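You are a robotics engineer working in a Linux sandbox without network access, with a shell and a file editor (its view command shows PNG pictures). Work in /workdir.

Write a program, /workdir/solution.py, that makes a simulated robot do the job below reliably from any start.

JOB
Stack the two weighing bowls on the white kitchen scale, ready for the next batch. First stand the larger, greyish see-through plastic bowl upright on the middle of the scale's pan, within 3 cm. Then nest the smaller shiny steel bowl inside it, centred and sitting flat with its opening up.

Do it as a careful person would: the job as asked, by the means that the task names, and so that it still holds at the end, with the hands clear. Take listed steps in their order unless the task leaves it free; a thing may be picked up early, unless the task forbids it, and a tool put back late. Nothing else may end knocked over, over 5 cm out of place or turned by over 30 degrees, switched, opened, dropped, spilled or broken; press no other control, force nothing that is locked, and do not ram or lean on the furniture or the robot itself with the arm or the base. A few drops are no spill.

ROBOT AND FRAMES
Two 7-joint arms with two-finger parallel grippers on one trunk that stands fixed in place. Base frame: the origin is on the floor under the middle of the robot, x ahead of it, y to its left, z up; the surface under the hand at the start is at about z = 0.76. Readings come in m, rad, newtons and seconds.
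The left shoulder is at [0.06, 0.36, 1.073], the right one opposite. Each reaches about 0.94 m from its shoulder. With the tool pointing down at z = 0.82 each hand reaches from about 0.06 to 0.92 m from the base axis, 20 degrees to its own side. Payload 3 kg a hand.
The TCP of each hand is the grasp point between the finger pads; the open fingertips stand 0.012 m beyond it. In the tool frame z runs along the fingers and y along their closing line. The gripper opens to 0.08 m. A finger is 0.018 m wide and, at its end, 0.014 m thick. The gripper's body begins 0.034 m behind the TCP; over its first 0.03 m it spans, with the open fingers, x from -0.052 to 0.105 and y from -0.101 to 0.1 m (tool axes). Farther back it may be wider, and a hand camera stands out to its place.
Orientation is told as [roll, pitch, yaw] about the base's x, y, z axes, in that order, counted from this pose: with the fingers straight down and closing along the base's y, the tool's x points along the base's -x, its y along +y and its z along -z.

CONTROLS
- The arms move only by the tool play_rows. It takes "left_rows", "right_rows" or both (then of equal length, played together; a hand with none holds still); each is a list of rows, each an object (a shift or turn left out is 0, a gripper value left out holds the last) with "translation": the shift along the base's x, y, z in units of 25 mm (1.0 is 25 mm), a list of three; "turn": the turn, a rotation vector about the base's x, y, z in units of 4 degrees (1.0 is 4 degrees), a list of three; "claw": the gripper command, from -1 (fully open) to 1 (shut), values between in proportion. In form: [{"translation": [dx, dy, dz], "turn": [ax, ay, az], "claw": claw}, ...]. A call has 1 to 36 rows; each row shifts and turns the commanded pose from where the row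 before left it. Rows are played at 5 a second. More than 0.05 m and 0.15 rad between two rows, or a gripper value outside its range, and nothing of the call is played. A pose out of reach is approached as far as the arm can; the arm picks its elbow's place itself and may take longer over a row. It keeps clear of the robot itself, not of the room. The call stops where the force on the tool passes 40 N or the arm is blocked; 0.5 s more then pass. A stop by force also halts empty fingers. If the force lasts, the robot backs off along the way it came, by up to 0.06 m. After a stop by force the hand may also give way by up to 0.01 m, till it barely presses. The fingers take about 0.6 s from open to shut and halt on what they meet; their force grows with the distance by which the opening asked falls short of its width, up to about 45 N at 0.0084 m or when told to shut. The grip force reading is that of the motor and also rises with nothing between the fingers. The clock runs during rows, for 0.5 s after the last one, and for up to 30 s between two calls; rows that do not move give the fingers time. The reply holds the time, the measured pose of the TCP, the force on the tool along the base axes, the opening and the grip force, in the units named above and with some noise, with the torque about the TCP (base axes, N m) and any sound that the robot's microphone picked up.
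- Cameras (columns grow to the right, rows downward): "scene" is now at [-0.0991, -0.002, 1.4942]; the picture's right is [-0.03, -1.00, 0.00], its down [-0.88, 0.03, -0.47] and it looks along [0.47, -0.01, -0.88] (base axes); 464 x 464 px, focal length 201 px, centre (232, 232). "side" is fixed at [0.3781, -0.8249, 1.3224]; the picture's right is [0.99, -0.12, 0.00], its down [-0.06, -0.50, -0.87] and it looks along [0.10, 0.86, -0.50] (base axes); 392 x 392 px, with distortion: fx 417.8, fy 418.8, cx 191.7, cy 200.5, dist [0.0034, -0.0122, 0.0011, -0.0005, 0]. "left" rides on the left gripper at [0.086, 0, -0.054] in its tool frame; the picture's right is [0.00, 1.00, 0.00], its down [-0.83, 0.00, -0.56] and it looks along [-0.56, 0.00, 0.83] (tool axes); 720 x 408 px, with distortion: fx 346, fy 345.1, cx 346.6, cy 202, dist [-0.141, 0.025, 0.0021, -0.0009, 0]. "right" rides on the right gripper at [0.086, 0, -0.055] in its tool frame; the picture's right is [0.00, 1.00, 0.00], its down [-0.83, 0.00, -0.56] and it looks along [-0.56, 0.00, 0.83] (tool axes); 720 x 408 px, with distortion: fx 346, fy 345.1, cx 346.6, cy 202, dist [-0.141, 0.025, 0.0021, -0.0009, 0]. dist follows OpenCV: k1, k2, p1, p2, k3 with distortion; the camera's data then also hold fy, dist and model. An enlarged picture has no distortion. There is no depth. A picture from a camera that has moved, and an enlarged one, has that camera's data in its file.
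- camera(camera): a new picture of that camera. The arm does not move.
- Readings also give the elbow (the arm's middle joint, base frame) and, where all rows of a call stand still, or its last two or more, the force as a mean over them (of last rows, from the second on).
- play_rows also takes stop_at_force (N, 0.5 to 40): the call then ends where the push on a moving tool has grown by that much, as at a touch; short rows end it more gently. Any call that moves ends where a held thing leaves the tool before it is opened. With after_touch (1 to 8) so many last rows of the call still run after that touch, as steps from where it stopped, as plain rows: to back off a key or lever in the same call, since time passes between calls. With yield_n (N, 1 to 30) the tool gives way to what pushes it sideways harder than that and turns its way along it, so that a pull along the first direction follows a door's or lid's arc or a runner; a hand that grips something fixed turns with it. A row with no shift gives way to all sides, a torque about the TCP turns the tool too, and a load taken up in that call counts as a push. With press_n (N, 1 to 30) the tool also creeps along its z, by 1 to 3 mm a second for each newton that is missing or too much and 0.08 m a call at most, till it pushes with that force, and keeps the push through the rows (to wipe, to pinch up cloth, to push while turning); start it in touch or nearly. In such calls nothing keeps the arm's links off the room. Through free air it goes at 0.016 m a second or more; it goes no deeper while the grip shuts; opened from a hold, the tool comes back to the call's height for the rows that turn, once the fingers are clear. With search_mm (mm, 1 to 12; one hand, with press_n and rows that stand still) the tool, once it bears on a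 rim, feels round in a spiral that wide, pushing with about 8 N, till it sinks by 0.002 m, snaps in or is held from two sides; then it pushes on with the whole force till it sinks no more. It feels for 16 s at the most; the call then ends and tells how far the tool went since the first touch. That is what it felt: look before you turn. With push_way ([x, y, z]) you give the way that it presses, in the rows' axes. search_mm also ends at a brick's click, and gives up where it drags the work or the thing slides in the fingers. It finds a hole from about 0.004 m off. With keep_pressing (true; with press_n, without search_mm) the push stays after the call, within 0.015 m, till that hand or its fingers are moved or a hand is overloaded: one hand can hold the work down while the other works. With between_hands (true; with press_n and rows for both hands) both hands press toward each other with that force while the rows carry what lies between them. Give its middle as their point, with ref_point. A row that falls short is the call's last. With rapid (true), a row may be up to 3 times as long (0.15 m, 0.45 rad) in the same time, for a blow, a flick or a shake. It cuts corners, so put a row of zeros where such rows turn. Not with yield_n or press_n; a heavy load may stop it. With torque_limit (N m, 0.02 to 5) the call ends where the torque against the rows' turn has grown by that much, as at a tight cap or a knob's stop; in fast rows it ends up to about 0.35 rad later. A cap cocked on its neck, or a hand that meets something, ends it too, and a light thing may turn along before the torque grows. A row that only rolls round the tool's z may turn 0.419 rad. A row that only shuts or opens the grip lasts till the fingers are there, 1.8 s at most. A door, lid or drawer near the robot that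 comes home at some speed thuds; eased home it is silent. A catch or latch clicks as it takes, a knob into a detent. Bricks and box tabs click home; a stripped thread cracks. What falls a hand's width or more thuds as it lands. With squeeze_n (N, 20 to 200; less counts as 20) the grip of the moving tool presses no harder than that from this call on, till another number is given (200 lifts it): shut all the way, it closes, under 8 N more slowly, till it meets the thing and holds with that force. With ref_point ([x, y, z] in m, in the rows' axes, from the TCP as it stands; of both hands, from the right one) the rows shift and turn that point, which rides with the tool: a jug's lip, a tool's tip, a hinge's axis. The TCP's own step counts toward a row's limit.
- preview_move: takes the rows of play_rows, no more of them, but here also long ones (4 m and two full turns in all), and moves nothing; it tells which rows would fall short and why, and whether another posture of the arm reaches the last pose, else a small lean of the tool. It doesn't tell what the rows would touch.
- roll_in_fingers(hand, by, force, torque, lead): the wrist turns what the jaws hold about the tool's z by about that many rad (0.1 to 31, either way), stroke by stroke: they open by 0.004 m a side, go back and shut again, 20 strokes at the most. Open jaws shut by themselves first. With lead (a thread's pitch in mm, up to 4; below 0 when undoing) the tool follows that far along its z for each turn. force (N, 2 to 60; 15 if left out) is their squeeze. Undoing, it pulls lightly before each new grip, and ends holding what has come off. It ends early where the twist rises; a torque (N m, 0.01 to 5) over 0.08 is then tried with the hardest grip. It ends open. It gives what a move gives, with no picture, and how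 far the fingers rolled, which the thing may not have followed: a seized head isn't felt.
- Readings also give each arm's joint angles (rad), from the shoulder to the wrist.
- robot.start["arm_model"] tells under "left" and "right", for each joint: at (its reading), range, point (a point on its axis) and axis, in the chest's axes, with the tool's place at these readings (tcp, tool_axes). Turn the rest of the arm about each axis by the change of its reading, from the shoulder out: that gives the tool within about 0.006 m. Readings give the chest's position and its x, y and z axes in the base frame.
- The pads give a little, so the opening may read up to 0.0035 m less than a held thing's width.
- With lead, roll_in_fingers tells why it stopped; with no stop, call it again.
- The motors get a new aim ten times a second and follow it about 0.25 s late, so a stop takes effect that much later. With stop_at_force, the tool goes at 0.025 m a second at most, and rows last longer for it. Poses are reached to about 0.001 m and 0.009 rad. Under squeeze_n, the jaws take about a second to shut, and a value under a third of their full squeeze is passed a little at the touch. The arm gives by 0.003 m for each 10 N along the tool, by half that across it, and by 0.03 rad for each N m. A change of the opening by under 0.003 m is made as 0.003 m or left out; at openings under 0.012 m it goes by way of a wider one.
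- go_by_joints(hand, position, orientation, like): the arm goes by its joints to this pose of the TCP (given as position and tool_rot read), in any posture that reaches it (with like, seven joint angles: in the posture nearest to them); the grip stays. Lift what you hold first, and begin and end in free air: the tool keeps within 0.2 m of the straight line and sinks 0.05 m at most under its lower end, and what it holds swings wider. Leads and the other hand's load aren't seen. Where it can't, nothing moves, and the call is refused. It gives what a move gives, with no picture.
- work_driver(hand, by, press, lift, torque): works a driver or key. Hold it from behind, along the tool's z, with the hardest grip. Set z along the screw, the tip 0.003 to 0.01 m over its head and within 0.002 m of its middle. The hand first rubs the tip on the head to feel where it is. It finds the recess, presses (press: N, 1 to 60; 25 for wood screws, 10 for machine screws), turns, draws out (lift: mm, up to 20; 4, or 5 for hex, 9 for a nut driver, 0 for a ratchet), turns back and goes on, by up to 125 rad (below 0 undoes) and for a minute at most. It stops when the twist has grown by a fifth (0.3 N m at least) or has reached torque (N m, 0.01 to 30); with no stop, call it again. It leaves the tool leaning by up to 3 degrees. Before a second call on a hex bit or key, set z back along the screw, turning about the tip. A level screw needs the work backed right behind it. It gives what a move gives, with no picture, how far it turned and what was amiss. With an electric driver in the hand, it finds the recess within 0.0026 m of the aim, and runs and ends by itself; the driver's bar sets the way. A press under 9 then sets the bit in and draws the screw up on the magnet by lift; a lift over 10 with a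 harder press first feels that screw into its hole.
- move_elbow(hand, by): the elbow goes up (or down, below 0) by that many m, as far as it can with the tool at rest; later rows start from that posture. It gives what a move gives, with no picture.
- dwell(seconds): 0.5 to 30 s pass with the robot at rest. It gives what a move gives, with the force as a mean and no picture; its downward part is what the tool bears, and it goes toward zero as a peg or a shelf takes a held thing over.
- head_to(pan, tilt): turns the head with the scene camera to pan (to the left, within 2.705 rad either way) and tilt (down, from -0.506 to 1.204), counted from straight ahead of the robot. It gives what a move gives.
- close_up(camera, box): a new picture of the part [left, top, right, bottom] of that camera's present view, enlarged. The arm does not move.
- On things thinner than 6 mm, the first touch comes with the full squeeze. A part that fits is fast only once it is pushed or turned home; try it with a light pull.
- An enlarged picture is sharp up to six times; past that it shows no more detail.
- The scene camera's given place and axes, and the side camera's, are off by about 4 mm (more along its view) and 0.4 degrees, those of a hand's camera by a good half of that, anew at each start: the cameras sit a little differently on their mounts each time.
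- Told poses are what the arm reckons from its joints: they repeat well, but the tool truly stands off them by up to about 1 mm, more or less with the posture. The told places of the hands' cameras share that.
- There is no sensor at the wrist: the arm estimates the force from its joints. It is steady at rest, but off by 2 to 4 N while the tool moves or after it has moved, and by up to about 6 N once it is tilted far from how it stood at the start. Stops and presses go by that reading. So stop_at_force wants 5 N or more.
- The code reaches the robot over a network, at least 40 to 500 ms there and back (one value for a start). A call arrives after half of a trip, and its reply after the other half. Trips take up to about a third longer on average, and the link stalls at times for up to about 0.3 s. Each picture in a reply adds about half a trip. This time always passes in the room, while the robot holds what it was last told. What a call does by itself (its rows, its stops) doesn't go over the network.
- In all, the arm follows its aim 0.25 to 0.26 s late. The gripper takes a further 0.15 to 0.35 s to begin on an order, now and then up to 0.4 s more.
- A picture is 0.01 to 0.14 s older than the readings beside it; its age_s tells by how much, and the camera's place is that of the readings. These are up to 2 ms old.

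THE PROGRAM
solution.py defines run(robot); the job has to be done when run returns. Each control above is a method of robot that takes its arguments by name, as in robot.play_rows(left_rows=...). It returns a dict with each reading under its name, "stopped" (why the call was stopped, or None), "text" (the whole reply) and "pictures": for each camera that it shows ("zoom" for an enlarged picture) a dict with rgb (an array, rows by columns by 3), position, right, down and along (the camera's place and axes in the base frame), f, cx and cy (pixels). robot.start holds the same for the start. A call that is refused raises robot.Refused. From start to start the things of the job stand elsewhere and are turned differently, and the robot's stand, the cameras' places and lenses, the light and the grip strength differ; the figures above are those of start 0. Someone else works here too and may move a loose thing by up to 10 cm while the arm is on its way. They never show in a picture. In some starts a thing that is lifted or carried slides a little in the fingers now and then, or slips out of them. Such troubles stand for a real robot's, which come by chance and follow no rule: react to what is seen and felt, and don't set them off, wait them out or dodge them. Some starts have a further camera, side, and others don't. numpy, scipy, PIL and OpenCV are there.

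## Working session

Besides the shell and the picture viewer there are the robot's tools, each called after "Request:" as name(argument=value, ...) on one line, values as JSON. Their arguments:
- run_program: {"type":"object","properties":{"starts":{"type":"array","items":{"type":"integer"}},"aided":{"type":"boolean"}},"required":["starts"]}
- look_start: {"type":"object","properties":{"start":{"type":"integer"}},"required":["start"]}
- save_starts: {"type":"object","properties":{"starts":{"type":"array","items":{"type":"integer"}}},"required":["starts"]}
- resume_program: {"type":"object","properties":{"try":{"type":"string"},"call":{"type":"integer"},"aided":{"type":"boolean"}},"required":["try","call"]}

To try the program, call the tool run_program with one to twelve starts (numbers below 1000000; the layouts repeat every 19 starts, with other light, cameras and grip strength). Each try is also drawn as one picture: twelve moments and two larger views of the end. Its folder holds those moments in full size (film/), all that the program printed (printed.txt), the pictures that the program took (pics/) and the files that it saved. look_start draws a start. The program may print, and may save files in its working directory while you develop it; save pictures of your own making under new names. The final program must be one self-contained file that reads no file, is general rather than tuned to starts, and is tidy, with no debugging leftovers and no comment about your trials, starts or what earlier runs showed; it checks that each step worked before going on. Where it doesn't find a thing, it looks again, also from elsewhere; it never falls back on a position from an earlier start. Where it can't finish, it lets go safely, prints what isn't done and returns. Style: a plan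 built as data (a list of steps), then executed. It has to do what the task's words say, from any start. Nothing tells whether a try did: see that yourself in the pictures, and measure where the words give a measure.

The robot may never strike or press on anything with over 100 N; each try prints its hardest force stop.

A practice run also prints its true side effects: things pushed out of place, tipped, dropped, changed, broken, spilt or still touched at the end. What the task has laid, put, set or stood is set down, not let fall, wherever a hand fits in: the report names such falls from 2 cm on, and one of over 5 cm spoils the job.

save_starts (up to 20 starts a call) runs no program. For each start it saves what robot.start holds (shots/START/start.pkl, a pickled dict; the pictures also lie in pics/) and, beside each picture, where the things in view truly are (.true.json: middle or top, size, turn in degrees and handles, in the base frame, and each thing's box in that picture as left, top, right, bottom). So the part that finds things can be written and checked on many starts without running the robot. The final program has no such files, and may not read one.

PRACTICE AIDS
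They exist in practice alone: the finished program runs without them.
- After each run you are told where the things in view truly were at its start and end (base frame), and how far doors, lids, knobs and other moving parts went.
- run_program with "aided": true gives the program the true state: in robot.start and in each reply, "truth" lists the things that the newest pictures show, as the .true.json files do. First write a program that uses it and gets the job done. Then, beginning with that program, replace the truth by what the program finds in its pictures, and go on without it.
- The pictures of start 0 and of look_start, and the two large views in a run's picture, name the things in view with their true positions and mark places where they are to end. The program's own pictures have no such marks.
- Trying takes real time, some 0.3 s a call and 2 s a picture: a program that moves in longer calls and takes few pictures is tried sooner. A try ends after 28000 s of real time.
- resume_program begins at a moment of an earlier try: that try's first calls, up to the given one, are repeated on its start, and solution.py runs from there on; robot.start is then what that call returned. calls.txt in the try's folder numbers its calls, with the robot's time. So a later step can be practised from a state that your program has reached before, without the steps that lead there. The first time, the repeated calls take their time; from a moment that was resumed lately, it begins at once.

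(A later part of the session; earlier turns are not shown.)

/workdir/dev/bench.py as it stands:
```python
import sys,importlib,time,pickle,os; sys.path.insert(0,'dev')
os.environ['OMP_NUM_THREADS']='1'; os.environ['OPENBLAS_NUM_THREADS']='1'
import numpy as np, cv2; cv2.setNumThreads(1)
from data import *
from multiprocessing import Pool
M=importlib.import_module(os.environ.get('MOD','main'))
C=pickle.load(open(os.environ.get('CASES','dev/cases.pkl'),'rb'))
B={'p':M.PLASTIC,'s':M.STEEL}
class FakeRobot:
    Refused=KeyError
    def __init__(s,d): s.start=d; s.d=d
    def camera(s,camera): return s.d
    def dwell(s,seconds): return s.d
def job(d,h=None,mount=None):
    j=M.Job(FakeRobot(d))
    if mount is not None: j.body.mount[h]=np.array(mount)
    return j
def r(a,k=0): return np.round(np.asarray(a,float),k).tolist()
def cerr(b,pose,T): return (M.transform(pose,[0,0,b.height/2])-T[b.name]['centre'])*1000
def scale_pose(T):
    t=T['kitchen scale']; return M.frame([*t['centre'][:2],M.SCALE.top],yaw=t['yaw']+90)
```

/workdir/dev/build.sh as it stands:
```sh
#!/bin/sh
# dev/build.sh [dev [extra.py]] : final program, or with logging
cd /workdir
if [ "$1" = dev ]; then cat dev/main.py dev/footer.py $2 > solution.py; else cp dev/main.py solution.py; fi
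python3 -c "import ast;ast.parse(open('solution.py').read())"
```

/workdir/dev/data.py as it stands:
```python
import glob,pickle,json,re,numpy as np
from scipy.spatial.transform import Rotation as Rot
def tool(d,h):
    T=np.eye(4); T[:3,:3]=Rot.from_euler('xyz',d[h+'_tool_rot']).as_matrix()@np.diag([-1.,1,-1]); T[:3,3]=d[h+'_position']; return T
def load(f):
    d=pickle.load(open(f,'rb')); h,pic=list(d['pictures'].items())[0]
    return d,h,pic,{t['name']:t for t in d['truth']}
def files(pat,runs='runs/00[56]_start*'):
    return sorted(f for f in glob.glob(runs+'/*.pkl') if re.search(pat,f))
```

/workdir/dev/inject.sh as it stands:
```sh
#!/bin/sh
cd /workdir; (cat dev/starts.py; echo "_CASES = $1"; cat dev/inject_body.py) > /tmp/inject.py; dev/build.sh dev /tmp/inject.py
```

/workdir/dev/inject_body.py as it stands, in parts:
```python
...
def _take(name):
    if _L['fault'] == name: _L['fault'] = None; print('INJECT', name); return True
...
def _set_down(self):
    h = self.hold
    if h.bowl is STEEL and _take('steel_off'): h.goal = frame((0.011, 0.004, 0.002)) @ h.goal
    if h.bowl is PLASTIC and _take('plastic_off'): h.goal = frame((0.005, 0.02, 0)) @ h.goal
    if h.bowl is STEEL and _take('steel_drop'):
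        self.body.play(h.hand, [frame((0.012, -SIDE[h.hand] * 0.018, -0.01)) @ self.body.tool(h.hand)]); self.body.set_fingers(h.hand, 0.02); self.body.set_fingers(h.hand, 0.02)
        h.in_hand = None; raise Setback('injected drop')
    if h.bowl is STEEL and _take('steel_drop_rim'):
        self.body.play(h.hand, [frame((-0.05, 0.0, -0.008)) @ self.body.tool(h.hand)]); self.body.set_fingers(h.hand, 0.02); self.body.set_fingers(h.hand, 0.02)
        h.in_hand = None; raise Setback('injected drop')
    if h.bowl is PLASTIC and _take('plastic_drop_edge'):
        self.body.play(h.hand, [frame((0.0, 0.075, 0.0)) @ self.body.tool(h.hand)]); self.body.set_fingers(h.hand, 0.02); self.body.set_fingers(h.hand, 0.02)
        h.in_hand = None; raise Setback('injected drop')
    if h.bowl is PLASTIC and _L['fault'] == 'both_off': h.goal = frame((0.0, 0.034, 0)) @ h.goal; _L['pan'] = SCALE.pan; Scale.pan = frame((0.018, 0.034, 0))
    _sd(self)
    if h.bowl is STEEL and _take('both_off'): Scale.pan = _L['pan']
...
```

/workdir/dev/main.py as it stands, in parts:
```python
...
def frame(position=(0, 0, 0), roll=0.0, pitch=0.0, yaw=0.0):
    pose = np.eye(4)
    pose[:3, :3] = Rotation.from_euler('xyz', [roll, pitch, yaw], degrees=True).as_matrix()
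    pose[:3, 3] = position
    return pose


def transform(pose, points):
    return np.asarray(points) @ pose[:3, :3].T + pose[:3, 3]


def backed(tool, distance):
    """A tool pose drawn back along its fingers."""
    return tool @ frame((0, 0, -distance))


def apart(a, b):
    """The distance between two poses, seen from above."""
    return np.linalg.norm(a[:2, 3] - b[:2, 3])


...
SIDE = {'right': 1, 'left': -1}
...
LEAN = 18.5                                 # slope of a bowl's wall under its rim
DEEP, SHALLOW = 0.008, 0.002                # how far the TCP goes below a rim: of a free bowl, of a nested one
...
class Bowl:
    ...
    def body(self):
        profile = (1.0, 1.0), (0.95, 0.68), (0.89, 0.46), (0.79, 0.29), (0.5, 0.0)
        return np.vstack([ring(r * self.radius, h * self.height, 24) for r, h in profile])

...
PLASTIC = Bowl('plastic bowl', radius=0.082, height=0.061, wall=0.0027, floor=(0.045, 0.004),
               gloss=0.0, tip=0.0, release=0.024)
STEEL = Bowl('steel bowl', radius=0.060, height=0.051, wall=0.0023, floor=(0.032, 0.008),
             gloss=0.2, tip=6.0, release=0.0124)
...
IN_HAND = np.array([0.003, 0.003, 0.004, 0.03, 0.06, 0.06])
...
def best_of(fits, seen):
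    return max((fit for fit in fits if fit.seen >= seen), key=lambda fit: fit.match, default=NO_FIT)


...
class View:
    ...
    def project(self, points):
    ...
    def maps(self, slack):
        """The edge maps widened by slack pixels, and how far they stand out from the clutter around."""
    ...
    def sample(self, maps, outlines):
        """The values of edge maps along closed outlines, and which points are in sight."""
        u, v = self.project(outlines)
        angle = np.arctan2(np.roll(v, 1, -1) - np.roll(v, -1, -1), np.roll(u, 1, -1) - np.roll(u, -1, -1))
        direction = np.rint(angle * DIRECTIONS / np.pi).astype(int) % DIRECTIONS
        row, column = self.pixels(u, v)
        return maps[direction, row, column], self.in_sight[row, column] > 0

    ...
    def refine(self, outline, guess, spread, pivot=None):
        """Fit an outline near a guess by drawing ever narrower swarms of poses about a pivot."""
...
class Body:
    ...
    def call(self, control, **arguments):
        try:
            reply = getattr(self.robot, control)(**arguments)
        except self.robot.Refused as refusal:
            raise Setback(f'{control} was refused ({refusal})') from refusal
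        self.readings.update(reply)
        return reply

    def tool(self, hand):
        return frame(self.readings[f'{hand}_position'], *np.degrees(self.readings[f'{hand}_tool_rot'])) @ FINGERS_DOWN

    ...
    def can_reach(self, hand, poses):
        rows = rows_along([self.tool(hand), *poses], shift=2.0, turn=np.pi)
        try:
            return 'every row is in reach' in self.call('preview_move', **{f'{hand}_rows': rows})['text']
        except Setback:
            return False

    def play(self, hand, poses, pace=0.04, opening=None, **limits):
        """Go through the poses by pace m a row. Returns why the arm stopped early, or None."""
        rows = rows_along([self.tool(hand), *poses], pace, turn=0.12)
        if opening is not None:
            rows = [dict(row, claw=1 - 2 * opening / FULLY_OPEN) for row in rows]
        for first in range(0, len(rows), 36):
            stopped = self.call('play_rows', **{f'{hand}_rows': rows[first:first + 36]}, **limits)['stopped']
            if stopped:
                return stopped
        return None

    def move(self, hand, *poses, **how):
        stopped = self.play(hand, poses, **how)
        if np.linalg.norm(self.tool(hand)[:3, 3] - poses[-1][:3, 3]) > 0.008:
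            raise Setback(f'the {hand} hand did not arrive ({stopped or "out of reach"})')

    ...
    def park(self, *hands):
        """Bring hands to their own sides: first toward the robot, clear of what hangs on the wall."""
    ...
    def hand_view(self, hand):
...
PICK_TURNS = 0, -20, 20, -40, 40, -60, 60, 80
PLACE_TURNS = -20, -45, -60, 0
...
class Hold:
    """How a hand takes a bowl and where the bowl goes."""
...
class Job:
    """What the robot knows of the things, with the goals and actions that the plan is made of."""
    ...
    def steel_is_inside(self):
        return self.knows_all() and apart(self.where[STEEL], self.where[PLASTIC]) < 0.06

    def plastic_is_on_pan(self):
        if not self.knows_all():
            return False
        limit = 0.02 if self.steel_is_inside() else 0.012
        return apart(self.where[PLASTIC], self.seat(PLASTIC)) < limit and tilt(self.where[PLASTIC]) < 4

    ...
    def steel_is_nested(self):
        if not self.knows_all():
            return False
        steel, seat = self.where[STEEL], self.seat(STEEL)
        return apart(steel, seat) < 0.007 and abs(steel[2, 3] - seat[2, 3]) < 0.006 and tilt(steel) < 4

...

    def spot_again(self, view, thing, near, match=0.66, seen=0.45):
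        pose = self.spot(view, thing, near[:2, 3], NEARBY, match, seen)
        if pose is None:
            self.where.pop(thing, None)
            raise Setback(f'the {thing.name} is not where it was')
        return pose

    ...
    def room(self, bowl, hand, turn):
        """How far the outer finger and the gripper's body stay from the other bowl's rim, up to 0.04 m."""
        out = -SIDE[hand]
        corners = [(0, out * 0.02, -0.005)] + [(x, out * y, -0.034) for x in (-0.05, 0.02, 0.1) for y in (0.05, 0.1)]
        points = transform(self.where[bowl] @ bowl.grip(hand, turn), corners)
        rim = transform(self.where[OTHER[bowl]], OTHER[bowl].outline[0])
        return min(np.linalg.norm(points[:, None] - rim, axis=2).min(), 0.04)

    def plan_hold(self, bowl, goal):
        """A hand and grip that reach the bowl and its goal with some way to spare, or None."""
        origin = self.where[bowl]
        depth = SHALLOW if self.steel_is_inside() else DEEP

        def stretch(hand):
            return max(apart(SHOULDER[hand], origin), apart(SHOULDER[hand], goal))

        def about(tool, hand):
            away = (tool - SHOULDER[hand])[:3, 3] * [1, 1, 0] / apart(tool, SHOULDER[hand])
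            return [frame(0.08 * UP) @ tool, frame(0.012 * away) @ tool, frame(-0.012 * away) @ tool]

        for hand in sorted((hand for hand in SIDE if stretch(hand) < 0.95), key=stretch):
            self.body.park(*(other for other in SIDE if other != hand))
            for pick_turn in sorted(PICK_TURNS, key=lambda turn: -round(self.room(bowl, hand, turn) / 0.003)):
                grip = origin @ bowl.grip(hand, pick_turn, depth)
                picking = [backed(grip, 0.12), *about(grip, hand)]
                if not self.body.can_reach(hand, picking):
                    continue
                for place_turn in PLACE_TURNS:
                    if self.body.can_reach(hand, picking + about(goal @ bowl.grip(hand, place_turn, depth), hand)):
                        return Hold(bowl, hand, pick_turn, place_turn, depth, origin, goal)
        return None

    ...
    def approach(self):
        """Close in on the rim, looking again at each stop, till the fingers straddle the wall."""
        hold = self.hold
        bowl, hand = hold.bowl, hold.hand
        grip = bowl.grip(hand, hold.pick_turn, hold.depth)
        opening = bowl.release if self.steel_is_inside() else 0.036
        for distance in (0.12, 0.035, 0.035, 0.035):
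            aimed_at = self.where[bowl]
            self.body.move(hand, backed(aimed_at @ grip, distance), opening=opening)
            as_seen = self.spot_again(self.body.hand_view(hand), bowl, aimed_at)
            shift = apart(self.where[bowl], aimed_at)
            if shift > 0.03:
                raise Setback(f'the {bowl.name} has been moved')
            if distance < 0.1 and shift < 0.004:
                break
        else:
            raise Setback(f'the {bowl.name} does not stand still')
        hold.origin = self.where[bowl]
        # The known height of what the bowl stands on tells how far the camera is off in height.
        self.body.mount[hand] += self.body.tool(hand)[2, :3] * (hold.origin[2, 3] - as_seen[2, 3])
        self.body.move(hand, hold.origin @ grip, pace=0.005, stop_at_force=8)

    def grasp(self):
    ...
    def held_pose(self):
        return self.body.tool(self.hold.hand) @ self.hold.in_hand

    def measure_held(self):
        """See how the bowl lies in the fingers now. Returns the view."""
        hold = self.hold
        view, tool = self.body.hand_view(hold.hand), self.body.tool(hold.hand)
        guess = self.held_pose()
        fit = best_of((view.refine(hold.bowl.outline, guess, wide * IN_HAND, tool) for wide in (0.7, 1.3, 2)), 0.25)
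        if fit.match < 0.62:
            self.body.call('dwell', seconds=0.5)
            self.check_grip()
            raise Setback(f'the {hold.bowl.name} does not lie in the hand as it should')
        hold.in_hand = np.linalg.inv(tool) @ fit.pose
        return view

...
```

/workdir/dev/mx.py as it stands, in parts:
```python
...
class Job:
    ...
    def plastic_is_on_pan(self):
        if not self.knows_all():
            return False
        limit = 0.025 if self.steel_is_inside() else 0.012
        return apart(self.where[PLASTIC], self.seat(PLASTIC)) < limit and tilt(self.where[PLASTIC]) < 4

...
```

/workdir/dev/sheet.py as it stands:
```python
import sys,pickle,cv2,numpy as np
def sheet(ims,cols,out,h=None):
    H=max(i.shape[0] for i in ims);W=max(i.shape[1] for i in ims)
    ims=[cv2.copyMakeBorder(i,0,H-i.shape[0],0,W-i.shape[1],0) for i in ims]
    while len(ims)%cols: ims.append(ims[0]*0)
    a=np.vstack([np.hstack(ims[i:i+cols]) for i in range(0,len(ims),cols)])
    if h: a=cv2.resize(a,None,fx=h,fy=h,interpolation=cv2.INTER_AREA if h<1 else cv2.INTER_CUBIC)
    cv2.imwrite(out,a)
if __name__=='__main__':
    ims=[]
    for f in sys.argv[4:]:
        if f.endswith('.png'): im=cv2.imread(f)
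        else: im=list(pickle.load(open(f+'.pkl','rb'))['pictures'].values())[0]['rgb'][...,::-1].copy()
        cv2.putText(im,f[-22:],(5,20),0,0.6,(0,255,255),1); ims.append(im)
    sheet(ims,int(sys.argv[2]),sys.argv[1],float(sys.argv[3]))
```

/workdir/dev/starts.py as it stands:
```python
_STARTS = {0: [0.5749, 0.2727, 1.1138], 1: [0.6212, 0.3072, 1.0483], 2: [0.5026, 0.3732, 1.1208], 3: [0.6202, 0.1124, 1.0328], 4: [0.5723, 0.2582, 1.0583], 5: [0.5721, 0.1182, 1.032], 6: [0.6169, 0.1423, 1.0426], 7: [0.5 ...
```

View /workdir/runs/011_start7/film.png

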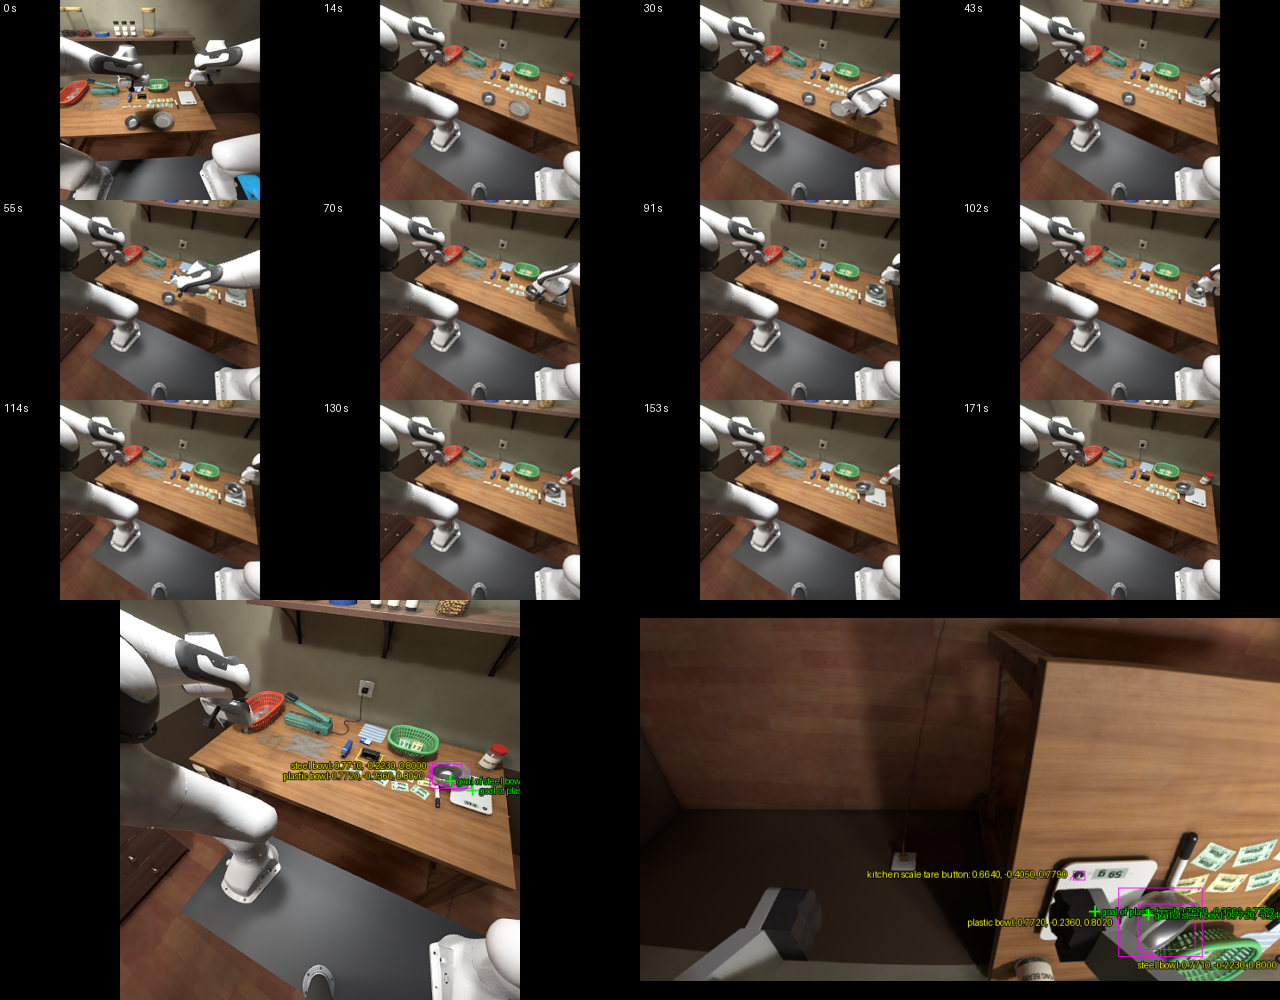

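```bash
cd /workdir && grep -A52 INJECT runs/011_start5/printed.txt | cut -c1-175 | grep -v "^Step\|spot scale"
```

```text
INJECT plastic_drop_edge
Setback: injected drop.
  pic 11_find_p t 64.5
    spot plastic bowl [0.661, -0.227, 0.777] tilt 0.0 err [-0.0, 2.0, -1.0] true tilt 0 ['0.78/0.49/0.49/0.49 s0.84', '0.77/0.73 s0.83']
  pic 12_inspect_x t 68.0
    spot plastic bowl [0.659, -0.228, 0.777] tilt 0.0 err [-2.0, 1.0, -1.0] true tilt 0 ['0.77/0.71/0.53/0.55 s0.94', '0.76/0.77 s0.95']
    hold ('right', 0, -20, [0.663, -0.299, 0.778])
  pic 13_approach_p t 72.2
    spot plastic bowl [0.659, -0.229, 0.779] tilt 0.0 err [-2.0, 0.0, 1.0] true tilt 0 ['0.74/0.57/0.54/0.50 s0.94', '0.75/0.74 s0.94']
  pic 14_approach_p t 75.4
    spot plastic bowl [0.659, -0.229, 0.778] tilt 0.0 err [-2.0, 0.0, 1.0] true tilt 0 ['0.71/0.71/0.44/0.29 s0.85', '0.72/0.74 s0.85']
  pic 15_grasp_p t 82.3
    held [0.66, -0.23, 0.808] tilt 0.2 err [-5.0, 1.0, 0.0] true tilt 1 rim [0.0, -0.0, -8.0] w 0.0035 Fz -2.6 ['0.61/0.60/0.56 s0.54'] mount [0.0, 4.7, 0.9]
Setback: the plastic bowl does not lie in the hand as it should.
   STOP stopped in row 9 (right hand): the force on the tool changed by as much as was asked; the commanded pose now lies on the [0.66, -0.308, 0.834] F [0.0, -0.3, 0.8] w 0.0
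  pic 16_find_p t 94.1
    spot plastic bowl [0.662, -0.23, 0.778] tilt 0.0 err [-2.0, -0.0, 0.0] true tilt 0 ['0.76/0.51/0.49/0.52 s0.97', '0.75/0.75 s0.98']
  pic 17_inspect_x t 97.6
    spot plastic bowl [0.662, -0.23, 0.778] tilt 0.0 err [-2.0, 0.0, 0.0] true tilt 0 ['0.76/0.60/0.51/0.33 s0.96', '0.76/0.76 s0.96']
    hold ('right', 0, -20, [0.663, -0.3, 0.778])
  pic 18_approach_p t 101.6
    spot plastic bowl [0.663, -0.23, 0.778] tilt 0.0 err [-1.0, -0.0, 0.0] true tilt 0 ['0.76/0.58/0.60/0.47 s0.97', '0.76/0.76 s0.96']
  pic 19_approach_p t 104.7
    spot plastic bowl [0.663, -0.23, 0.778] tilt 0.0 err [-1.0, 0.0, 0.0] true tilt 0 ['0.69/0.68/0.39/0.28 s0.85', '0.71/0.71 s0.85']
  pic 20_grasp_p t 112.2
    held [0.662, -0.23, 0.808] tilt 0.4 err [-5.0, 1.0, 0.0] true tilt 1 rim [0.0, -0.0, -8.0] w 0.0026 Fz -0.7 ['0.59/0.60/0.51 s0.52'] mount [0.0, 4.7, 0.8]
Setback: the plastic bowl does not lie in the hand as it should.
  pic 21_find_p t 123.7
    spot plastic bowl [0.666, -0.23, 0.778] tilt 0.0 err [-1.0, -0.0, 1.0] true tilt 0 ['0.72/0.51/0.51/0.51 s0.99', '0.74/0.74 s0.98']
  pic 22_inspect_x t 127.1
    spot plastic bowl [0.665, -0.23, 0.777] tilt 0.0 err [-2.0, 0.0, -0.0] true tilt 0 ['0.78/0.73/0.48/0.78 s0.94', '0.77/0.77 s0.94']
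    hold ('right', 0, -20, [0.663, -0.299, 0.778])
  pic 23_approach_p t 131.3
    spot plastic bowl [0.665, -0.23, 0.778] tilt 0.0 err [-2.0, -0.0, 0.0] true tilt 0 ['0.75/0.57/0.59/0.40 s0.96', '0.75/0.75 s0.94']
  pic 24_approach_p t 134.5
    spot plastic bowl [0.665, -0.23, 0.778] tilt 0.0 err [-2.0, -0.0, 1.0] true tilt 0 ['0.70/0.70/0.32/0.41 s0.85', '0.72/0.73 s0.85']
  pic 25_grasp_p t 141.8
    held [0.665, -0.231, 0.807] tilt 0.6 err [-3.0, 1.0, -0.0] true tilt 0 rim [0.0, -0.0, -8.0] w 0.0026 Fz -0.4 ['0.61/0.58/0.58 s0.52'] mount [0.0, 4.6, 1.0]
Setback: the plastic bowl does not lie in the hand as it should.
  pic 26_find_p t 152.8
    spot plastic bowl [0.667, -0.231, 0.778] tilt 0.0 err [-2.0, -0.0, 1.0] true tilt 0 ['0.73/0.50/0.50/0.50 s0.97', '0.75/0.75 s0.97']
  pic 27_inspect_x t 155.7
    spot plastic bowl [0.666, -0.231, 0.778] tilt 0.0 err [-3.0, 0.0, 0.0] true tilt 0 ['0.77/0.52/0.69/0.30 s0.93', '0.76/0.76 s0.93']
```

```bash
cd /workdir && cat > dev/t10.py <<'E'
from bench import *
from sheet import sheet
ims=[]
for f in sys.argv[1:]:
    d,h,pic,T=load(f); b=M.PLASTIC if f[-5]=='p' else M.STEEL; j=job(d,h,d['mount'][h]); v=j.body.hand_view(h); t=j.body.tool(h)
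    fits=[v.refine(b.outline,t@d['in_hand'],w*M.IN_HAND,t) for w in (.7,1.3,2)]; fit=M.best_of(fits,.25)
    s,seen=v.sample(v.maps(2)[0],M.transform(fit.pose,b.outline)); print(f,[r(cerr(b,x.pose,T)) for x in fits],r((s*seen).sum(1)/seen.sum(1),2))
    im=pic['rgb'][...,::-1].copy(); ims.append(im.copy()); u,w=v.project(M.transform(fit.pose,b.outline))
    for a,c,k,e in zip(u.ravel(),w.ravel(),s.ravel(),seen.ravel()):
        if e: cv2.circle(im,(int(a+.5),int(c+.5)),1,(0,255,0) if k>.55 else (0,0,255),-1)
    ims.append(im)
sheet(ims,2,'/tmp/s.png')
E
MOD=main python3 dev/t10.py runs/011_start5/20_grasp_p.pkl runs/011_start5/09_carry_p.pkl
```

```text
runs/011_start5/20_grasp_p.pkl [[-1.0, 1.0, -0.0], [-1.0, 1.0, -0.0], [-4.0, -7.0, 3.0]] [0.58, 0.6, 0.49]
runs/011_start5/09_carry_p.pkl [[-1.0, 1.0, 0.0], [-1.0, 1.0, 0.0], [-1.0, 1.0, 0.0]] [0.84, 0.76, 0.55]
```

View /tmp/s.png

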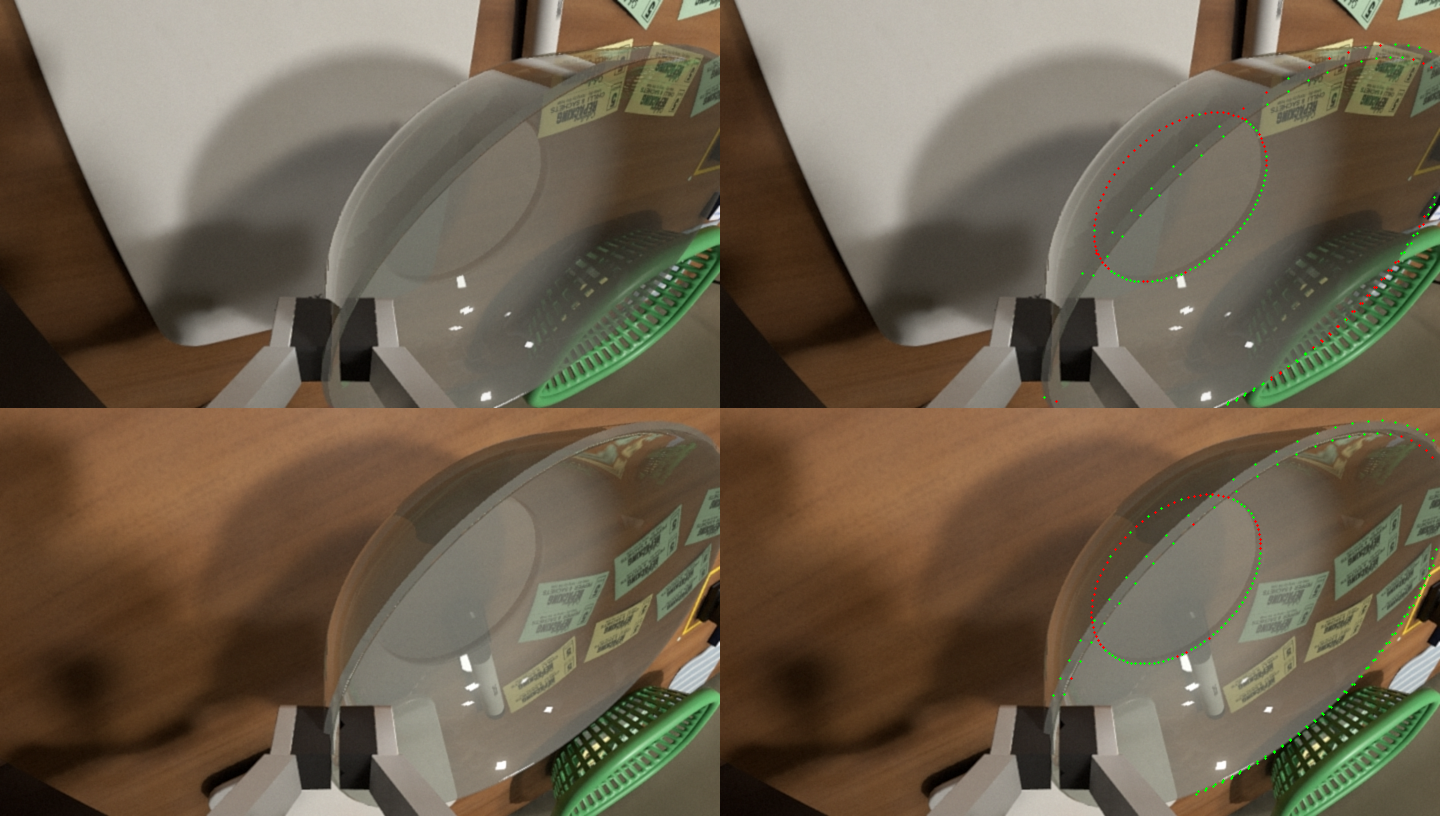

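```bash
cd /workdir && python3 - <<'E'
s=open('dev/main.py').read()
def rep(a,b):
    global s
    assert s.count(a)==1,(s.count(a),a)
    s=s.replace(a,b)
def between(a,b,new):
    global s
    i,k=s.index(a),s.index(b); assert i<k
    s=s[:i]+new+s[k:]
between("        guess = self.held_pose()\n","            self.body.call('dwell'",'''        fits = [view.refine(hold.bowl.outline, self.held_pose(), wide * IN_HAND, tool) for wide in (0.7, 1.3, 2)]
        fit = best_of(fits, 0.25)
        agreeing = sum(np.linalg.norm((other.pose - fit.pose)[:3, 3]) < 0.003 for other in fits)
        if fit.match < (0.5 if agreeing > 1 else 0.66):
''')
rep("match=0.66, seen=0.45","match=0.6, seen=0.45")
rep("limit = 0.02 if self.steel_is_inside()","limit = 0.025 if self.steel_is_inside()")
rep("apart(steel, seat) < 0.007","apart(steel, seat) < 0.008")
between("        for hand in sorted((hand for hand in SIDE if stretch","        return None\n\n    def choose_hold",'''        choices = [(hand, turn) for hand in sorted(SIDE, key=stretch) if stretch(hand) < 0.95 for turn in PICK_TURNS]
        for hand, pick_turn in sorted(choices, key=lambda choice: -round(self.room(bowl, *choice) / 0.003)):
            self.body.park(*(other for other in SIDE if other != hand))
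            grip = origin @ bowl.grip(hand, pick_turn, depth)
            picking = [backed(grip, 0.12), *about(grip, hand)]
            if not self.body.can_reach(hand, picking):
                continue
            for place_turn in PLACE_TURNS:
                if self.body.can_reach(hand, picking + about(goal @ bowl.grip(hand, place_turn, depth), hand)):
                    return Hold(bowl, hand, pick_turn, place_turn, depth, origin, goal)
''')
rep('''        self.body.move(hand, hold.origin @ grip, pace=0.005, stop_at_force=8)
''','''        way_in = [hold.origin @ grip]
        if self.steel_is_inside():
            # Only upright and close to the steel wall does the outer finger fit between the two rims.
            upright = way_in[0] @ frame(roll=SIDE[hand] * LEAN) @ frame((0, SIDE[hand] * 0.002, 0))
            self.body.move(hand, backed(upright, 0.025), pace=0.01)
            way_in.insert(0, upright)
        self.body.move(hand, *way_in, pace=0.005, stop_at_force=8)
''')
open('dev/main.py','w').write(s)
import sys; sys.path.insert(0,'dev')
from main import *
for hand in SIDE:
    g=STEEL.grip(hand,0,SHALLOW); u=g@frame(roll=SIDE[hand]*LEAN)@frame((0,SIDE[hand]*.002,0)); print(g[:3,2].round(2),u[:3,2].round(2),g[:3,3].round(4),u[:3,3].round(4))
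j=Job.__new__(Job)
for off in ((0,0),(0,-.012),(0,.012),(.012,0),(-.012,0)):
    j.where={PLASTIC:frame((.7,-.3,.778)),STEEL:frame((.7+off[0],-.3+off[1],.785))}
    print(off,[(h[0],t,round(j.room(STEEL,h,t)*1000)) for h in SIDE for t in (0,-60,60,80)])
E
```

```text
[ 0.    0.32 -0.95] [ 0.  0. -1.] [ 0.     -0.0579  0.0491] [ 0.     -0.0559  0.0491]
[ 0.   -0.32 -0.95] [ 0. -0. -1.] [0.     0.0579 0.0491] [0.     0.0559 0.0491]
(0, 0) [('r', 0, 13), ('r', -60, 13), ('r', 60, 13), ('r', 80, 13), ('l', 0, 13), ('l', -60, 13), ('l', 60, 13), ('l', 80, 13)]
(0, -0.012) [('r', 0, 14), ('r', -60, 12), ('r', 60, 12), ('r', 80, 12), ('l', 0, 21), ('l', -60, 16), ('l', 60, 16), ('l', 80, 14)]
(0, 0.012) [('r', 0, 21), ('r', -60, 16), ('r', 60, 16), ('r', 80, 14), ('l', 0, 14), ('l', -60, 12), ('l', 60, 12), ('l', 80, 12)]
(0.012, 0) [('r', 0, 13), ('r', -60, 20), ('r', 60, 13), ('r', 80, 14), ('l', 0, 13), ('l', -60, 20), ('l', 60, 13), ('l', 80, 14)]
(-0.012, 0) [('r', 0, 13), ('r', -60, 13), ('r', 60, 20), ('r', 80, 21), ('l', 0, 13), ('l', -60, 13), ('l', 60, 20), ('l', 80, 21)]
```

```bash
cd /workdir && python3 - <<'E'
s=open('dev/main.py').read()
a=s[s.index('        """How far the outer finger and'):s.index("        points = transform(self.where[bowl] @ bowl.grip")]
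b='''        """How far the fingers and the gripper's body stay from the other bowl's rim, up to 0.04 m."""
        corners = [(0, 0, -0.011)] + [(x, -SIDE[hand] * y, -0.034) for x in (-0.05, 0.02, 0.1) for y in (0.05, 0.1)]
'''
s=s.replace(a,b); open('dev/main.py','w').write(s)
import sys; sys.path.insert(0,'dev')
from main import *
j=Job.__new__(Job)
for off in ((0,0),(0,-.012),(.012,0)):
    j.where={PLASTIC:frame((.7,-.3,.778)),STEEL:frame((.7+off[0],-.3+off[1],.785))}
    print(off,[(h[0],t,round(j.room(STEEL,h,t)*1000)) for h in SIDE for t in (0,-60,60,80)])
for off in ((0,.18),(0,.22),(0,.26),(.1,.14)):
    j.where={PLASTIC:frame((.35,0,.76)),STEEL:frame((.35+off[0],off[1],.76))}
    print(off,[(h[0],t,round(j.room(PLASTIC,h,t)*1000)) for h in SIDE for t in (0,-60,60,80)])
E
python3 - <<'E'
s=open('/workdir/dev/inject_body.py').read()
s=s.replace("    if h.bowl is PLASTIC and _take('plastic_off')","    if h.bowl is STEEL and _take('steel_off2'): h.goal = frame((0.0, -0.012, 0.003)) @ h.goal\n    if h.bowl is PLASTIC and _take('plastic_off')")
open('/workdir/dev/inject_body.py','w').write(s)
E
dev/inject.sh "{7:'both_off',3:'steel_off2',14:'plastic_drop_mid'}"
```

```text
(0, 0) [('r', 0, 23), ('r', -60, 23), ('r', 60, 23), ('r', 80, 23), ('l', 0, 23), ('l', -60, 23), ('l', 60, 23), ('l', 80, 23)]
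(0, -0.012) [('r', 0, 11), ('r', -60, 16), ('r', 60, 16), ('r', 80, 19), ('l', 0, 23), ('l', -60, 28), ('l', 60, 27), ('l', 80, 24)]
(0.012, 0) [('r', 0, 21), ('r', -60, 23), ('r', 60, 12), ('r', 80, 11), ('l', 0, 21), ('l', -60, 23), ('l', 60, 12), ('l', 80, 11)]
(0, 0.18) [('r', 0, 40), ('r', -60, 40), ('r', 60, 40), ('r', 80, 40), ('l', 0, 10), ('l', -60, 40), ('l', 60, 23), ('l', 80, 40)]
(0, 0.22) [('r', 0, 40), ('r', -60, 40), ('r', 60, 40), ('r', 80, 40), ('l', 0, 4), ('l', -60, 40), ('l', 60, 39), ('l', 80, 40)]
(0, 0.26) [('r', 0, 40), ('r', -60, 40), ('r', 60, 40), ('r', 80, 40), ('l', 0, 19), ('l', -60, 40), ('l', 60, 40), ('l', 80, 40)]
(0.1, 0.14) [('r', 0, 40), ('r', -60, 40), ('r', 60, 40), ('r', 80, 40), ('l', 0, 7), ('l', -60, 40), ('l', 60, 4), ('l', 80, 5)]
```

Request:
run_program(starts=[7,3,14], aided=true)

```text
start 7: the program ran to its end; ended at 199 s after 126 calls; force stops 0; side effects: none; picture: runs/012_start7/film.png
truly, at the start (base frame, m): plastic bowl middle [0.438, -0.061, 0.79], turned 77.0 degrees; kitchen scale pan top [0.768, -0.35, 0.778], turned -90.0 degrees; steel bowl middle [0.436, 0.201, 0.785], turned 72.0 degrees; folded label card middle [0.65, 0.19, 0.765], its own corners [[0.639, 0.229, 0.774], [0.645, 0.151, 0.774], [0.641, 0.151, 0.761], [0.636, 0.228, 0.761]], 62% lying open; label card middle [0.65, 0.055, 0.761], its own corners [[0.633, 0.098, 0.76], [0.616, 0.022, 0.76], [0.667, 0.011, 0.76], [0.684, 0.088, 0.76]], 100% lying open; kitchen scale tare button middle [0.664, -0.405, 0.779], slid to -0.0 (shut 0.0, open 0.002); marker pen middle [0.66, -0.22, 0.769], turned -172.0 degrees; folded label card middle [0.651, 0.298, 0.765], its own corners [[0.638, 0.335, 0.774], [0.649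, 0.258, 0.774], [0.645, 0.258, 0.762], [0.634, 0.335, 0.762]], 61% lying open; sachet offcut middle [0.729, 0.122, 0.761], its own corners [[0.705, 0.129, 0.761], [0.715, 0.101, 0.761], [0.752, 0.114, 0.761], [0.742, 0.143, 0.761]], 100% lying open; label card middle [0.65, -0.045, 0.761], its own corners [[0.615, -0.014, 0.76], [0.634, -0.089, 0.76], [0.685, -0.076, 0.76], [0.666, -0.001, 0.76]], 100% lying open; punch pins middle [0.781, 0.15, 0.795], slid to -0.0 (shut 0.0, open 0.008); punch lever middle [0.787, 0.15, 0.799], turned to -0.0 degrees (shut 0.0, open 22.0); label card middle [0.725, 0.035, 0.761], its own corners [[0.686, 0.061, 0.761], [0.715, -0.011, 0.76], [0.764, 0.009, 0.76], [0.734, 0.081, 0.761]], 100% lying open; kitchen scale middle [0.75, -0.35, 0.769], turned -90.0 degrees; stapler arm middle [0.771, 0.28, 0.8], turned to -0.0 degrees (shut 0.0, open 4.0); label card middle [0.655, -0.138, 0.762], its own corners [[0.644, -0.093, 0.76], [0.617, -0.166, 0.76], [0.666, -0.183, 0.76], [0.693, -0.11, 0.76]], 100% lying open
truly, at the end (base frame, m): plastic bowl middle [0.766, -0.35, 0.808], turned 52.0 degrees; kitchen scale pan top [0.768, -0.35, 0.778], turned -90.0 degrees; steel bowl middle [0.769, -0.348, 0.81], turned 32.0 degrees; sachet strip middle [0.655, 0.532, 0.761], its own corners [[0.657, 0.653, 0.761], [0.627, 0.65, 0.761], [0.652, 0.412, 0.762], [0.682, 0.415, 0.761]], 100% lying open; flat pouch middle [0.69, 0.695, 0.76], its own corners [[0.63, 0.723, 0.76], [0.63, 0.668, 0.76], [0.75, 0.667, 0.76], [0.75, 0.722, 0.76]], 100% lying open; sachet strip middle [0.675, 0.483, 0.764], its own corners [[0.707, 0.599, 0.761], [0.677, 0.604, 0.764], [0.644, 0.367, 0.761], [0.674, 0.362, 0.761]], 100% lying open; sachet strip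 middle [0.689, 0.501, 0.763], its own corners [[0.667, 0.62, 0.762], [0.638, 0.611, 0.763], [0.711, 0.383, 0.762], [0.74, 0.392, 0.762]], 100% lying open; kitchen scale tare button middle [0.664, -0.405, 0.779], slid to -0.0 (shut 0.0, open 0.002); flat pouch middle [0.69, 0.765, 0.76], its own corners [[0.628, 0.788, 0.76], [0.632, 0.734, 0.76], [0.752, 0.742, 0.76], [0.748, 0.797, 0.76]], 100% lying open
truly, parts that move: kitchen scale tare button slides from 0 (shut) to 2 (open) mm: -0 at the start, -0 to -0 on the way, -0 at the end; punch pins slides from 0 (shut) to 8 (open) mm: -0 at the start, -0 to -0 on the way, -0 at the end; punch lever turns from 0 (shut) to 22 (open) degrees: -0 at the start, -0 to -0 on the way, -0 at the end; stapler arm turns from 0 (shut) to 4 (open) degrees: -0 at the start, -0 to -0 on the way, -0 at the end; staple magazine turns from 0 (shut) to 7 (open) degrees: -0 at the start, -0 to -0 on the way, -0 at the end

start 3: the program ran to its end; ended at 89 s after 59 calls; force stops 0; side effects: none; picture: runs/012_start3/film.png
truly, at the start (base frame, m): plastic bowl middle [0.401, -0.115, 0.79], turned -43.0 degrees; kitchen scale pan top [0.718, -0.2, 0.778], turned -90.0 degrees; steel bowl middle [0.481, 0.166, 0.785], turned 152.0 degrees; label card middle [0.6, 0.105, 0.761], its own corners [[0.565, 0.136, 0.76], [0.584, 0.061, 0.76], [0.635, 0.074, 0.76], [0.616, 0.149, 0.76]], 100% lying open; label card middle [0.68, 0.09, 0.762], its own corners [[0.658, 0.131, 0.76], [0.65, 0.054, 0.76], [0.702, 0.049, 0.76], [0.71, 0.126, 0.76]], 100% lying open; label card middle [0.675, 0.185, 0.761], its own corners [[0.636, 0.211, 0.761], [0.665, 0.139, 0.76], [0.714, 0.159, 0.76], [0.684, 0.231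, 0.761]], 100% lying open; label card middle [0.6, 0.205, 0.761], its own corners [[0.583, 0.248, 0.76], [0.566, 0.172, 0.76], [0.617, 0.161, 0.76], [0.634, 0.238, 0.76]], 100% lying open; label card middle [0.605, 0.012, 0.762], its own corners [[0.594, 0.057, 0.76], [0.567, -0.016, 0.76], [0.616, -0.033, 0.76], [0.643, 0.04, 0.76]], 100% lying open; label card middle [0.682, -0.005, 0.761], its own corners [[0.649, 0.028, 0.76], [0.664, -0.048, 0.76], [0.715, -0.038, 0.76], [0.7, 0.038, 0.76]], 100% lying open; kitchen scale tare button middle [0.614, -0.255, 0.779], slid to -0.0 (shut 0.0, open 0.002); sachet offcut middle [0.679, 0.272, 0.761], its own corners [[0.655, 0.279, 0.761], [0.665, 0.251, 0.761], [0.702, 0.264, 0.761], [0.692, 0.293, 0.761]], 100% lying open; punch lever middle [0.737, 0.3, 0.799], turned to -0.0 degrees (shut 0.0, open 22.0); marker pen middle [0.61, -0.07, 0.769], turned -172.0 degrees; punch pins middle [0.731, 0.3, 0.795], slid to -0.0 (shut 0.0, open 0.008); hole punch middle [0.74, 0.3, 0.77], turned -90.0 degrees; folded label card middle [0.6, 0.34, 0.765], its own corners [[0.589, 0.379, 0.774], [0.595, 0.301, 0.774], [0.591, 0.301, 0.761], [0.586, 0.378, 0.761]], 62% lying open
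truly, at the end (base frame, m): plastic bowl middle [0.712, -0.209, 0.808], turned -65.0 degrees; kitchen scale pan top [0.718, -0.2, 0.778], turned -90.0 degrees; steel bowl middle [0.714, -0.209, 0.81], turned 135.0 degrees; sachet strip middle [0.605, 0.682, 0.761], its own corners [[0.607, 0.803, 0.761], [0.577, 0.8, 0.761], [0.602, 0.562, 0.762], [0.632, 0.565, 0.761]], 100% lying open; sachet strip middle [0.625, 0.633, 0.764], its own corners [[0.657, 0.749, 0.761], [0.627, 0.754, 0.764], [0.594, 0.517, 0.761], [0.624, 0.512, 0.761]], 100% lying open; sachet strip middle [0.639, 0.651, 0.763], its own corners [[0.617, 0.77, 0.762], [0.588, 0.761, 0.763], [0.661, 0.533, 0.762], [0.69, 0.542, 0.762]], 100% lying open; folded label card middle [0.601, 0.448, 0.765], its own corners [[0.588, 0.485, 0.774], [0.599, 0.408, 0.774], [0.595, 0.408, 0.762], [0.584, 0.485, 0.762]], 61% lying open; sachet strip middle [0.661, 0.672, 0.761], its own corners [[0.73, 0.771, 0.761], [0.704, 0.785, 0.761], [0.591, 0.573, 0.761], [0.618, 0.559, 0.761]], 100% lying open; sachet strip middle [0.672, 0.622, 0.762], its own corners [[0.763, 0.701, 0.762], [0.741, 0.721, 0.762], [0.581, 0.543, 0.761], [0.603, 0.523, 0.761]], 100% lying open; sachet strip middle [0.674, 0.676, 0.763], its own corners [[0.598, 0.77, 0.762], [0.577, 0.749, 0.762], [0.749, 0.582, 0.762], [0.77, 0.604, 0.761]], 100% lying open; sachet strip middle [0.679, 0.641, 0.761], its own corners [[0.628, 0.751, 0.761], [0.603, 0.735, 0.761], [0.73, 0.532, 0.762], [0.755, 0.548, 0.762]], 100% lying open; sachet strip middle [0.673, 0.703, 0.763], its own corners [[0.758, 0.789, 0.761], [0.734, 0.807, 0.761], [0.587, 0.618, 0.761], [0.611, 0.599, 0.763]], 100% lying open; sachet strip middle [0.687, 0.613, 0.765], its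 own corners [[0.63, 0.719, 0.767], [0.606, 0.701, 0.765], [0.746, 0.507, 0.761], [0.77, 0.525, 0.761]], 100% lying open; sachet strip middle [0.689, 0.694, 0.762], its own corners [[0.683, 0.815, 0.762], [0.654, 0.809, 0.762], [0.695, 0.574, 0.761], [0.725, 0.579, 0.763]], 100% lying open; sachet strip middle [0.702, 0.636, 0.763], its own corners [[0.749, 0.746, 0.762], [0.721, 0.755, 0.762], [0.655, 0.525, 0.761], [0.684, 0.517, 0.761]], 100% lying open; flat pouch middle [0.64, 0.845, 0.76], its own corners [[0.58, 0.873, 0.76], [0.58, 0.818, 0.76], [0.7, 0.817, 0.76], [0.7, 0.872, 0.76]], 100% lying open
truly, parts that move: kitchen scale tare button slides from 0 (shut) to 2 (open) mm: -0 at the start, -0 to -0 on the way, -0 at the end; punch lever turns from 0 (shut) to 22 (open) degrees: -0 at the start, -0 to -0 on the way, -0 at the end; punch pins slides from 0 (shut) to 8 (open) mm: -0 at the start, -0 to -0 on the way, -0 at the end

start 14: the program ran to its end; ended at 122 s after 71 calls; force stops 0; side effects: none; picture: runs/012_start14/film.png
truly, at the start (base frame, m): plastic bowl middle [0.314, -0.173, 0.79], turned -93.0 degrees; kitchen scale pan top [0.618, -0.3, 0.778], turned -90.0 degrees; steel bowl middle [0.322, 0.33, 0.785], turned -33.0 degrees; kitchen scale tare button middle [0.514, -0.355, 0.779], slid to -0.0 (shut 0.0, open 0.002); label card middle [0.5, 0.105, 0.761], its own corners [[0.483, 0.148, 0.76], [0.466, 0.072, 0.76], [0.517, 0.061, 0.76], [0.534, 0.138, 0.76]], 100% lying open; label card middle [0.5, 0.005, 0.761], its own corners [[0.465, 0.036, 0.76], [0.484, -0.039, 0.76], [0.535, -0.026, 0.76], [0.516, 0.049, 0.76]], 100% lying open; label card middle [0.575, 0.085, 0.761], its own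 corners [[0.536, 0.111, 0.761], [0.565, 0.039, 0.76], [0.614, 0.059, 0.76], [0.584, 0.131, 0.761]], 100% lying open; kitchen scale middle [0.6, -0.3, 0.769], turned -90.0 degrees; label card middle [0.505, -0.088, 0.762], its own corners [[0.494, -0.043, 0.76], [0.467, -0.116, 0.76], [0.516, -0.133, 0.76], [0.543, -0.06, 0.76]], 100% lying open; label card middle [0.58, -0.01, 0.762], its own corners [[0.558, 0.031, 0.76], [0.55, -0.046, 0.76], [0.602, -0.051, 0.76], [0.61, 0.026, 0.76]], 100% lying open; folded label card middle [0.5, 0.24, 0.765], its own corners [[0.489, 0.279, 0.774], [0.495, 0.201, 0.774], [0.491, 0.201, 0.761], [0.486, 0.278, 0.761]], 62% lying open; marker pen middle [0.51, -0.17, 0.769], turned -172.0 degrees; sachet offcut middle [0.579, 0.172, 0.761], its own corners [[0.555, 0.179, 0.761], [0.565, 0.151, 0.761], [0.602, 0.164, 0.761], [0.592, 0.193, 0.761]], 100% lying open; punch lever middle [0.637, 0.2, 0.799], turned to -0.0 degrees (shut 0.0, open 22.0); punch pins middle [0.631, 0.2, 0.795], slid to -0.0 (shut 0.0, open 0.008); label card middle [0.582, -0.105, 0.761], its own corners [[0.549, -0.072, 0.76], [0.564, -0.148, 0.76], [0.615, -0.138, 0.76], [0.6, -0.062, 0.76]], 100% lying open
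truly, at the end (base frame, m): plastic bowl middle [0.614, -0.302, 0.808], turned -146.0 degrees; kitchen scale pan top [0.618, -0.3, 0.778], turned -90.0 degrees; steel bowl middle [0.617, -0.3, 0.81], turned -49.0 degrees; sachet strip middle [0.505, 0.582, 0.761], its own corners [[0.507, 0.703, 0.761], [0.477, 0.7, 0.761], [0.502, 0.462, 0.762], [0.532, 0.465, 0.761]], 100% lying open; sachet strip middle [0.525, 0.533, 0.764], its own corners [[0.557, 0.649, 0.761], [0.527, 0.654, 0.764], [0.494, 0.417, 0.761], [0.524, 0.412, 0.761]], 100% lying open; sachet strip middle [0.539, 0.551, 0.763], its own corners [[0.517, 0.67, 0.762], [0.488, 0.661, 0.763], [0.561, 0.433, 0.762], [0.59, 0.442, 0.762]], 100% lying open; sachet strip middle [0.561, 0.572, 0.761], its own corners [[0.63, 0.671, 0.761], [0.604, 0.685, 0.761], [0.491, 0.473, 0.761], [0.518, 0.459, 0.761]], 100% lying open; sachet strip middle [0.573, 0.603, 0.763], its own corners [[0.658, 0.689, 0.761], [0.634, 0.707, 0.761], [0.487, 0.518, 0.761], [0.511, 0.499, 0.763]], 100% lying open; sachet strip middle [0.574, 0.576, 0.763], its own corners [[0.498, 0.67, 0.762], [0.477, 0.649, 0.762], [0.649, 0.482, 0.762], [0.67, 0.504, 0.761]], 100% lying open; flat pouch middle [0.54, 0.745, 0.76], its own corners [[0.48, 0.773, 0.76], [0.48, 0.718, 0.76], [0.6, 0.717, 0.76], [0.6, 0.772, 0.76]], 100% lying open; sachet strip middle [0.589, 0.594, 0.762], its own corners [[0.583, 0.715, 0.762], [0.554, 0.709, 0.762], [0.595, 0.474, 0.761], [0.625, 0.479, 0.763]], 100% lying open; sachet strip middle [0.579, 0.541, 0.761], its own corners [[0.528, 0.651, 0.761], [0.503, 0.635, 0.761], [0.63, 0.432, 0.762], [0.655, 0.448, 0.762]], 100% lying open; sachet strip middle [0.572, 0.522, 0.762], its own corners [[0.663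, 0.601, 0.762], [0.641, 0.621, 0.762], [0.481, 0.443, 0.761], [0.503, 0.423, 0.761]], 100% lying open; sachet strip middle [0.587, 0.513, 0.765], its own corners [[0.53, 0.619, 0.767], [0.506, 0.601, 0.765], [0.646, 0.407, 0.761], [0.67, 0.425, 0.761]], 100% lying open; sachet strip middle [0.602, 0.536, 0.763], its own corners [[0.649, 0.646, 0.762], [0.621, 0.655, 0.762], [0.555, 0.425, 0.761], [0.584, 0.417, 0.761]], 100% lying open; flat pouch middle [0.54, 0.815, 0.76], its own corners [[0.478, 0.838, 0.76], [0.482, 0.784, 0.76], [0.602, 0.792, 0.76], [0.598, 0.847, 0.76]], 100% lying open
truly, parts that move: kitchen scale tare button slides from 0 (shut) to 2 (open) mm: -0 at the start, -0 to -0 on the way, -0 at the end; punch lever turns from 0 (shut) to 22 (open) degrees: -0 at the start, -0 to -0 on the way, -0 at the end; punch pins slides from 0 (shut) to 8 (open) mm: -0 at the start, -0 to -0 on the way, -0 at the end; sealer arm turns from 0 (shut) to 17 (open) degrees: -0 at the start, -0 to -0 on the way, -0 at the end; stapler arm turns from 0 (shut) to 4 (open) degrees: -0 at the start, -0 to -0 on the way, -0 at the end; staple magazine turns from 0 (shut) to 7 (open) degrees: -0 at the start, -0 to -0 on the way, -0 at the end
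```

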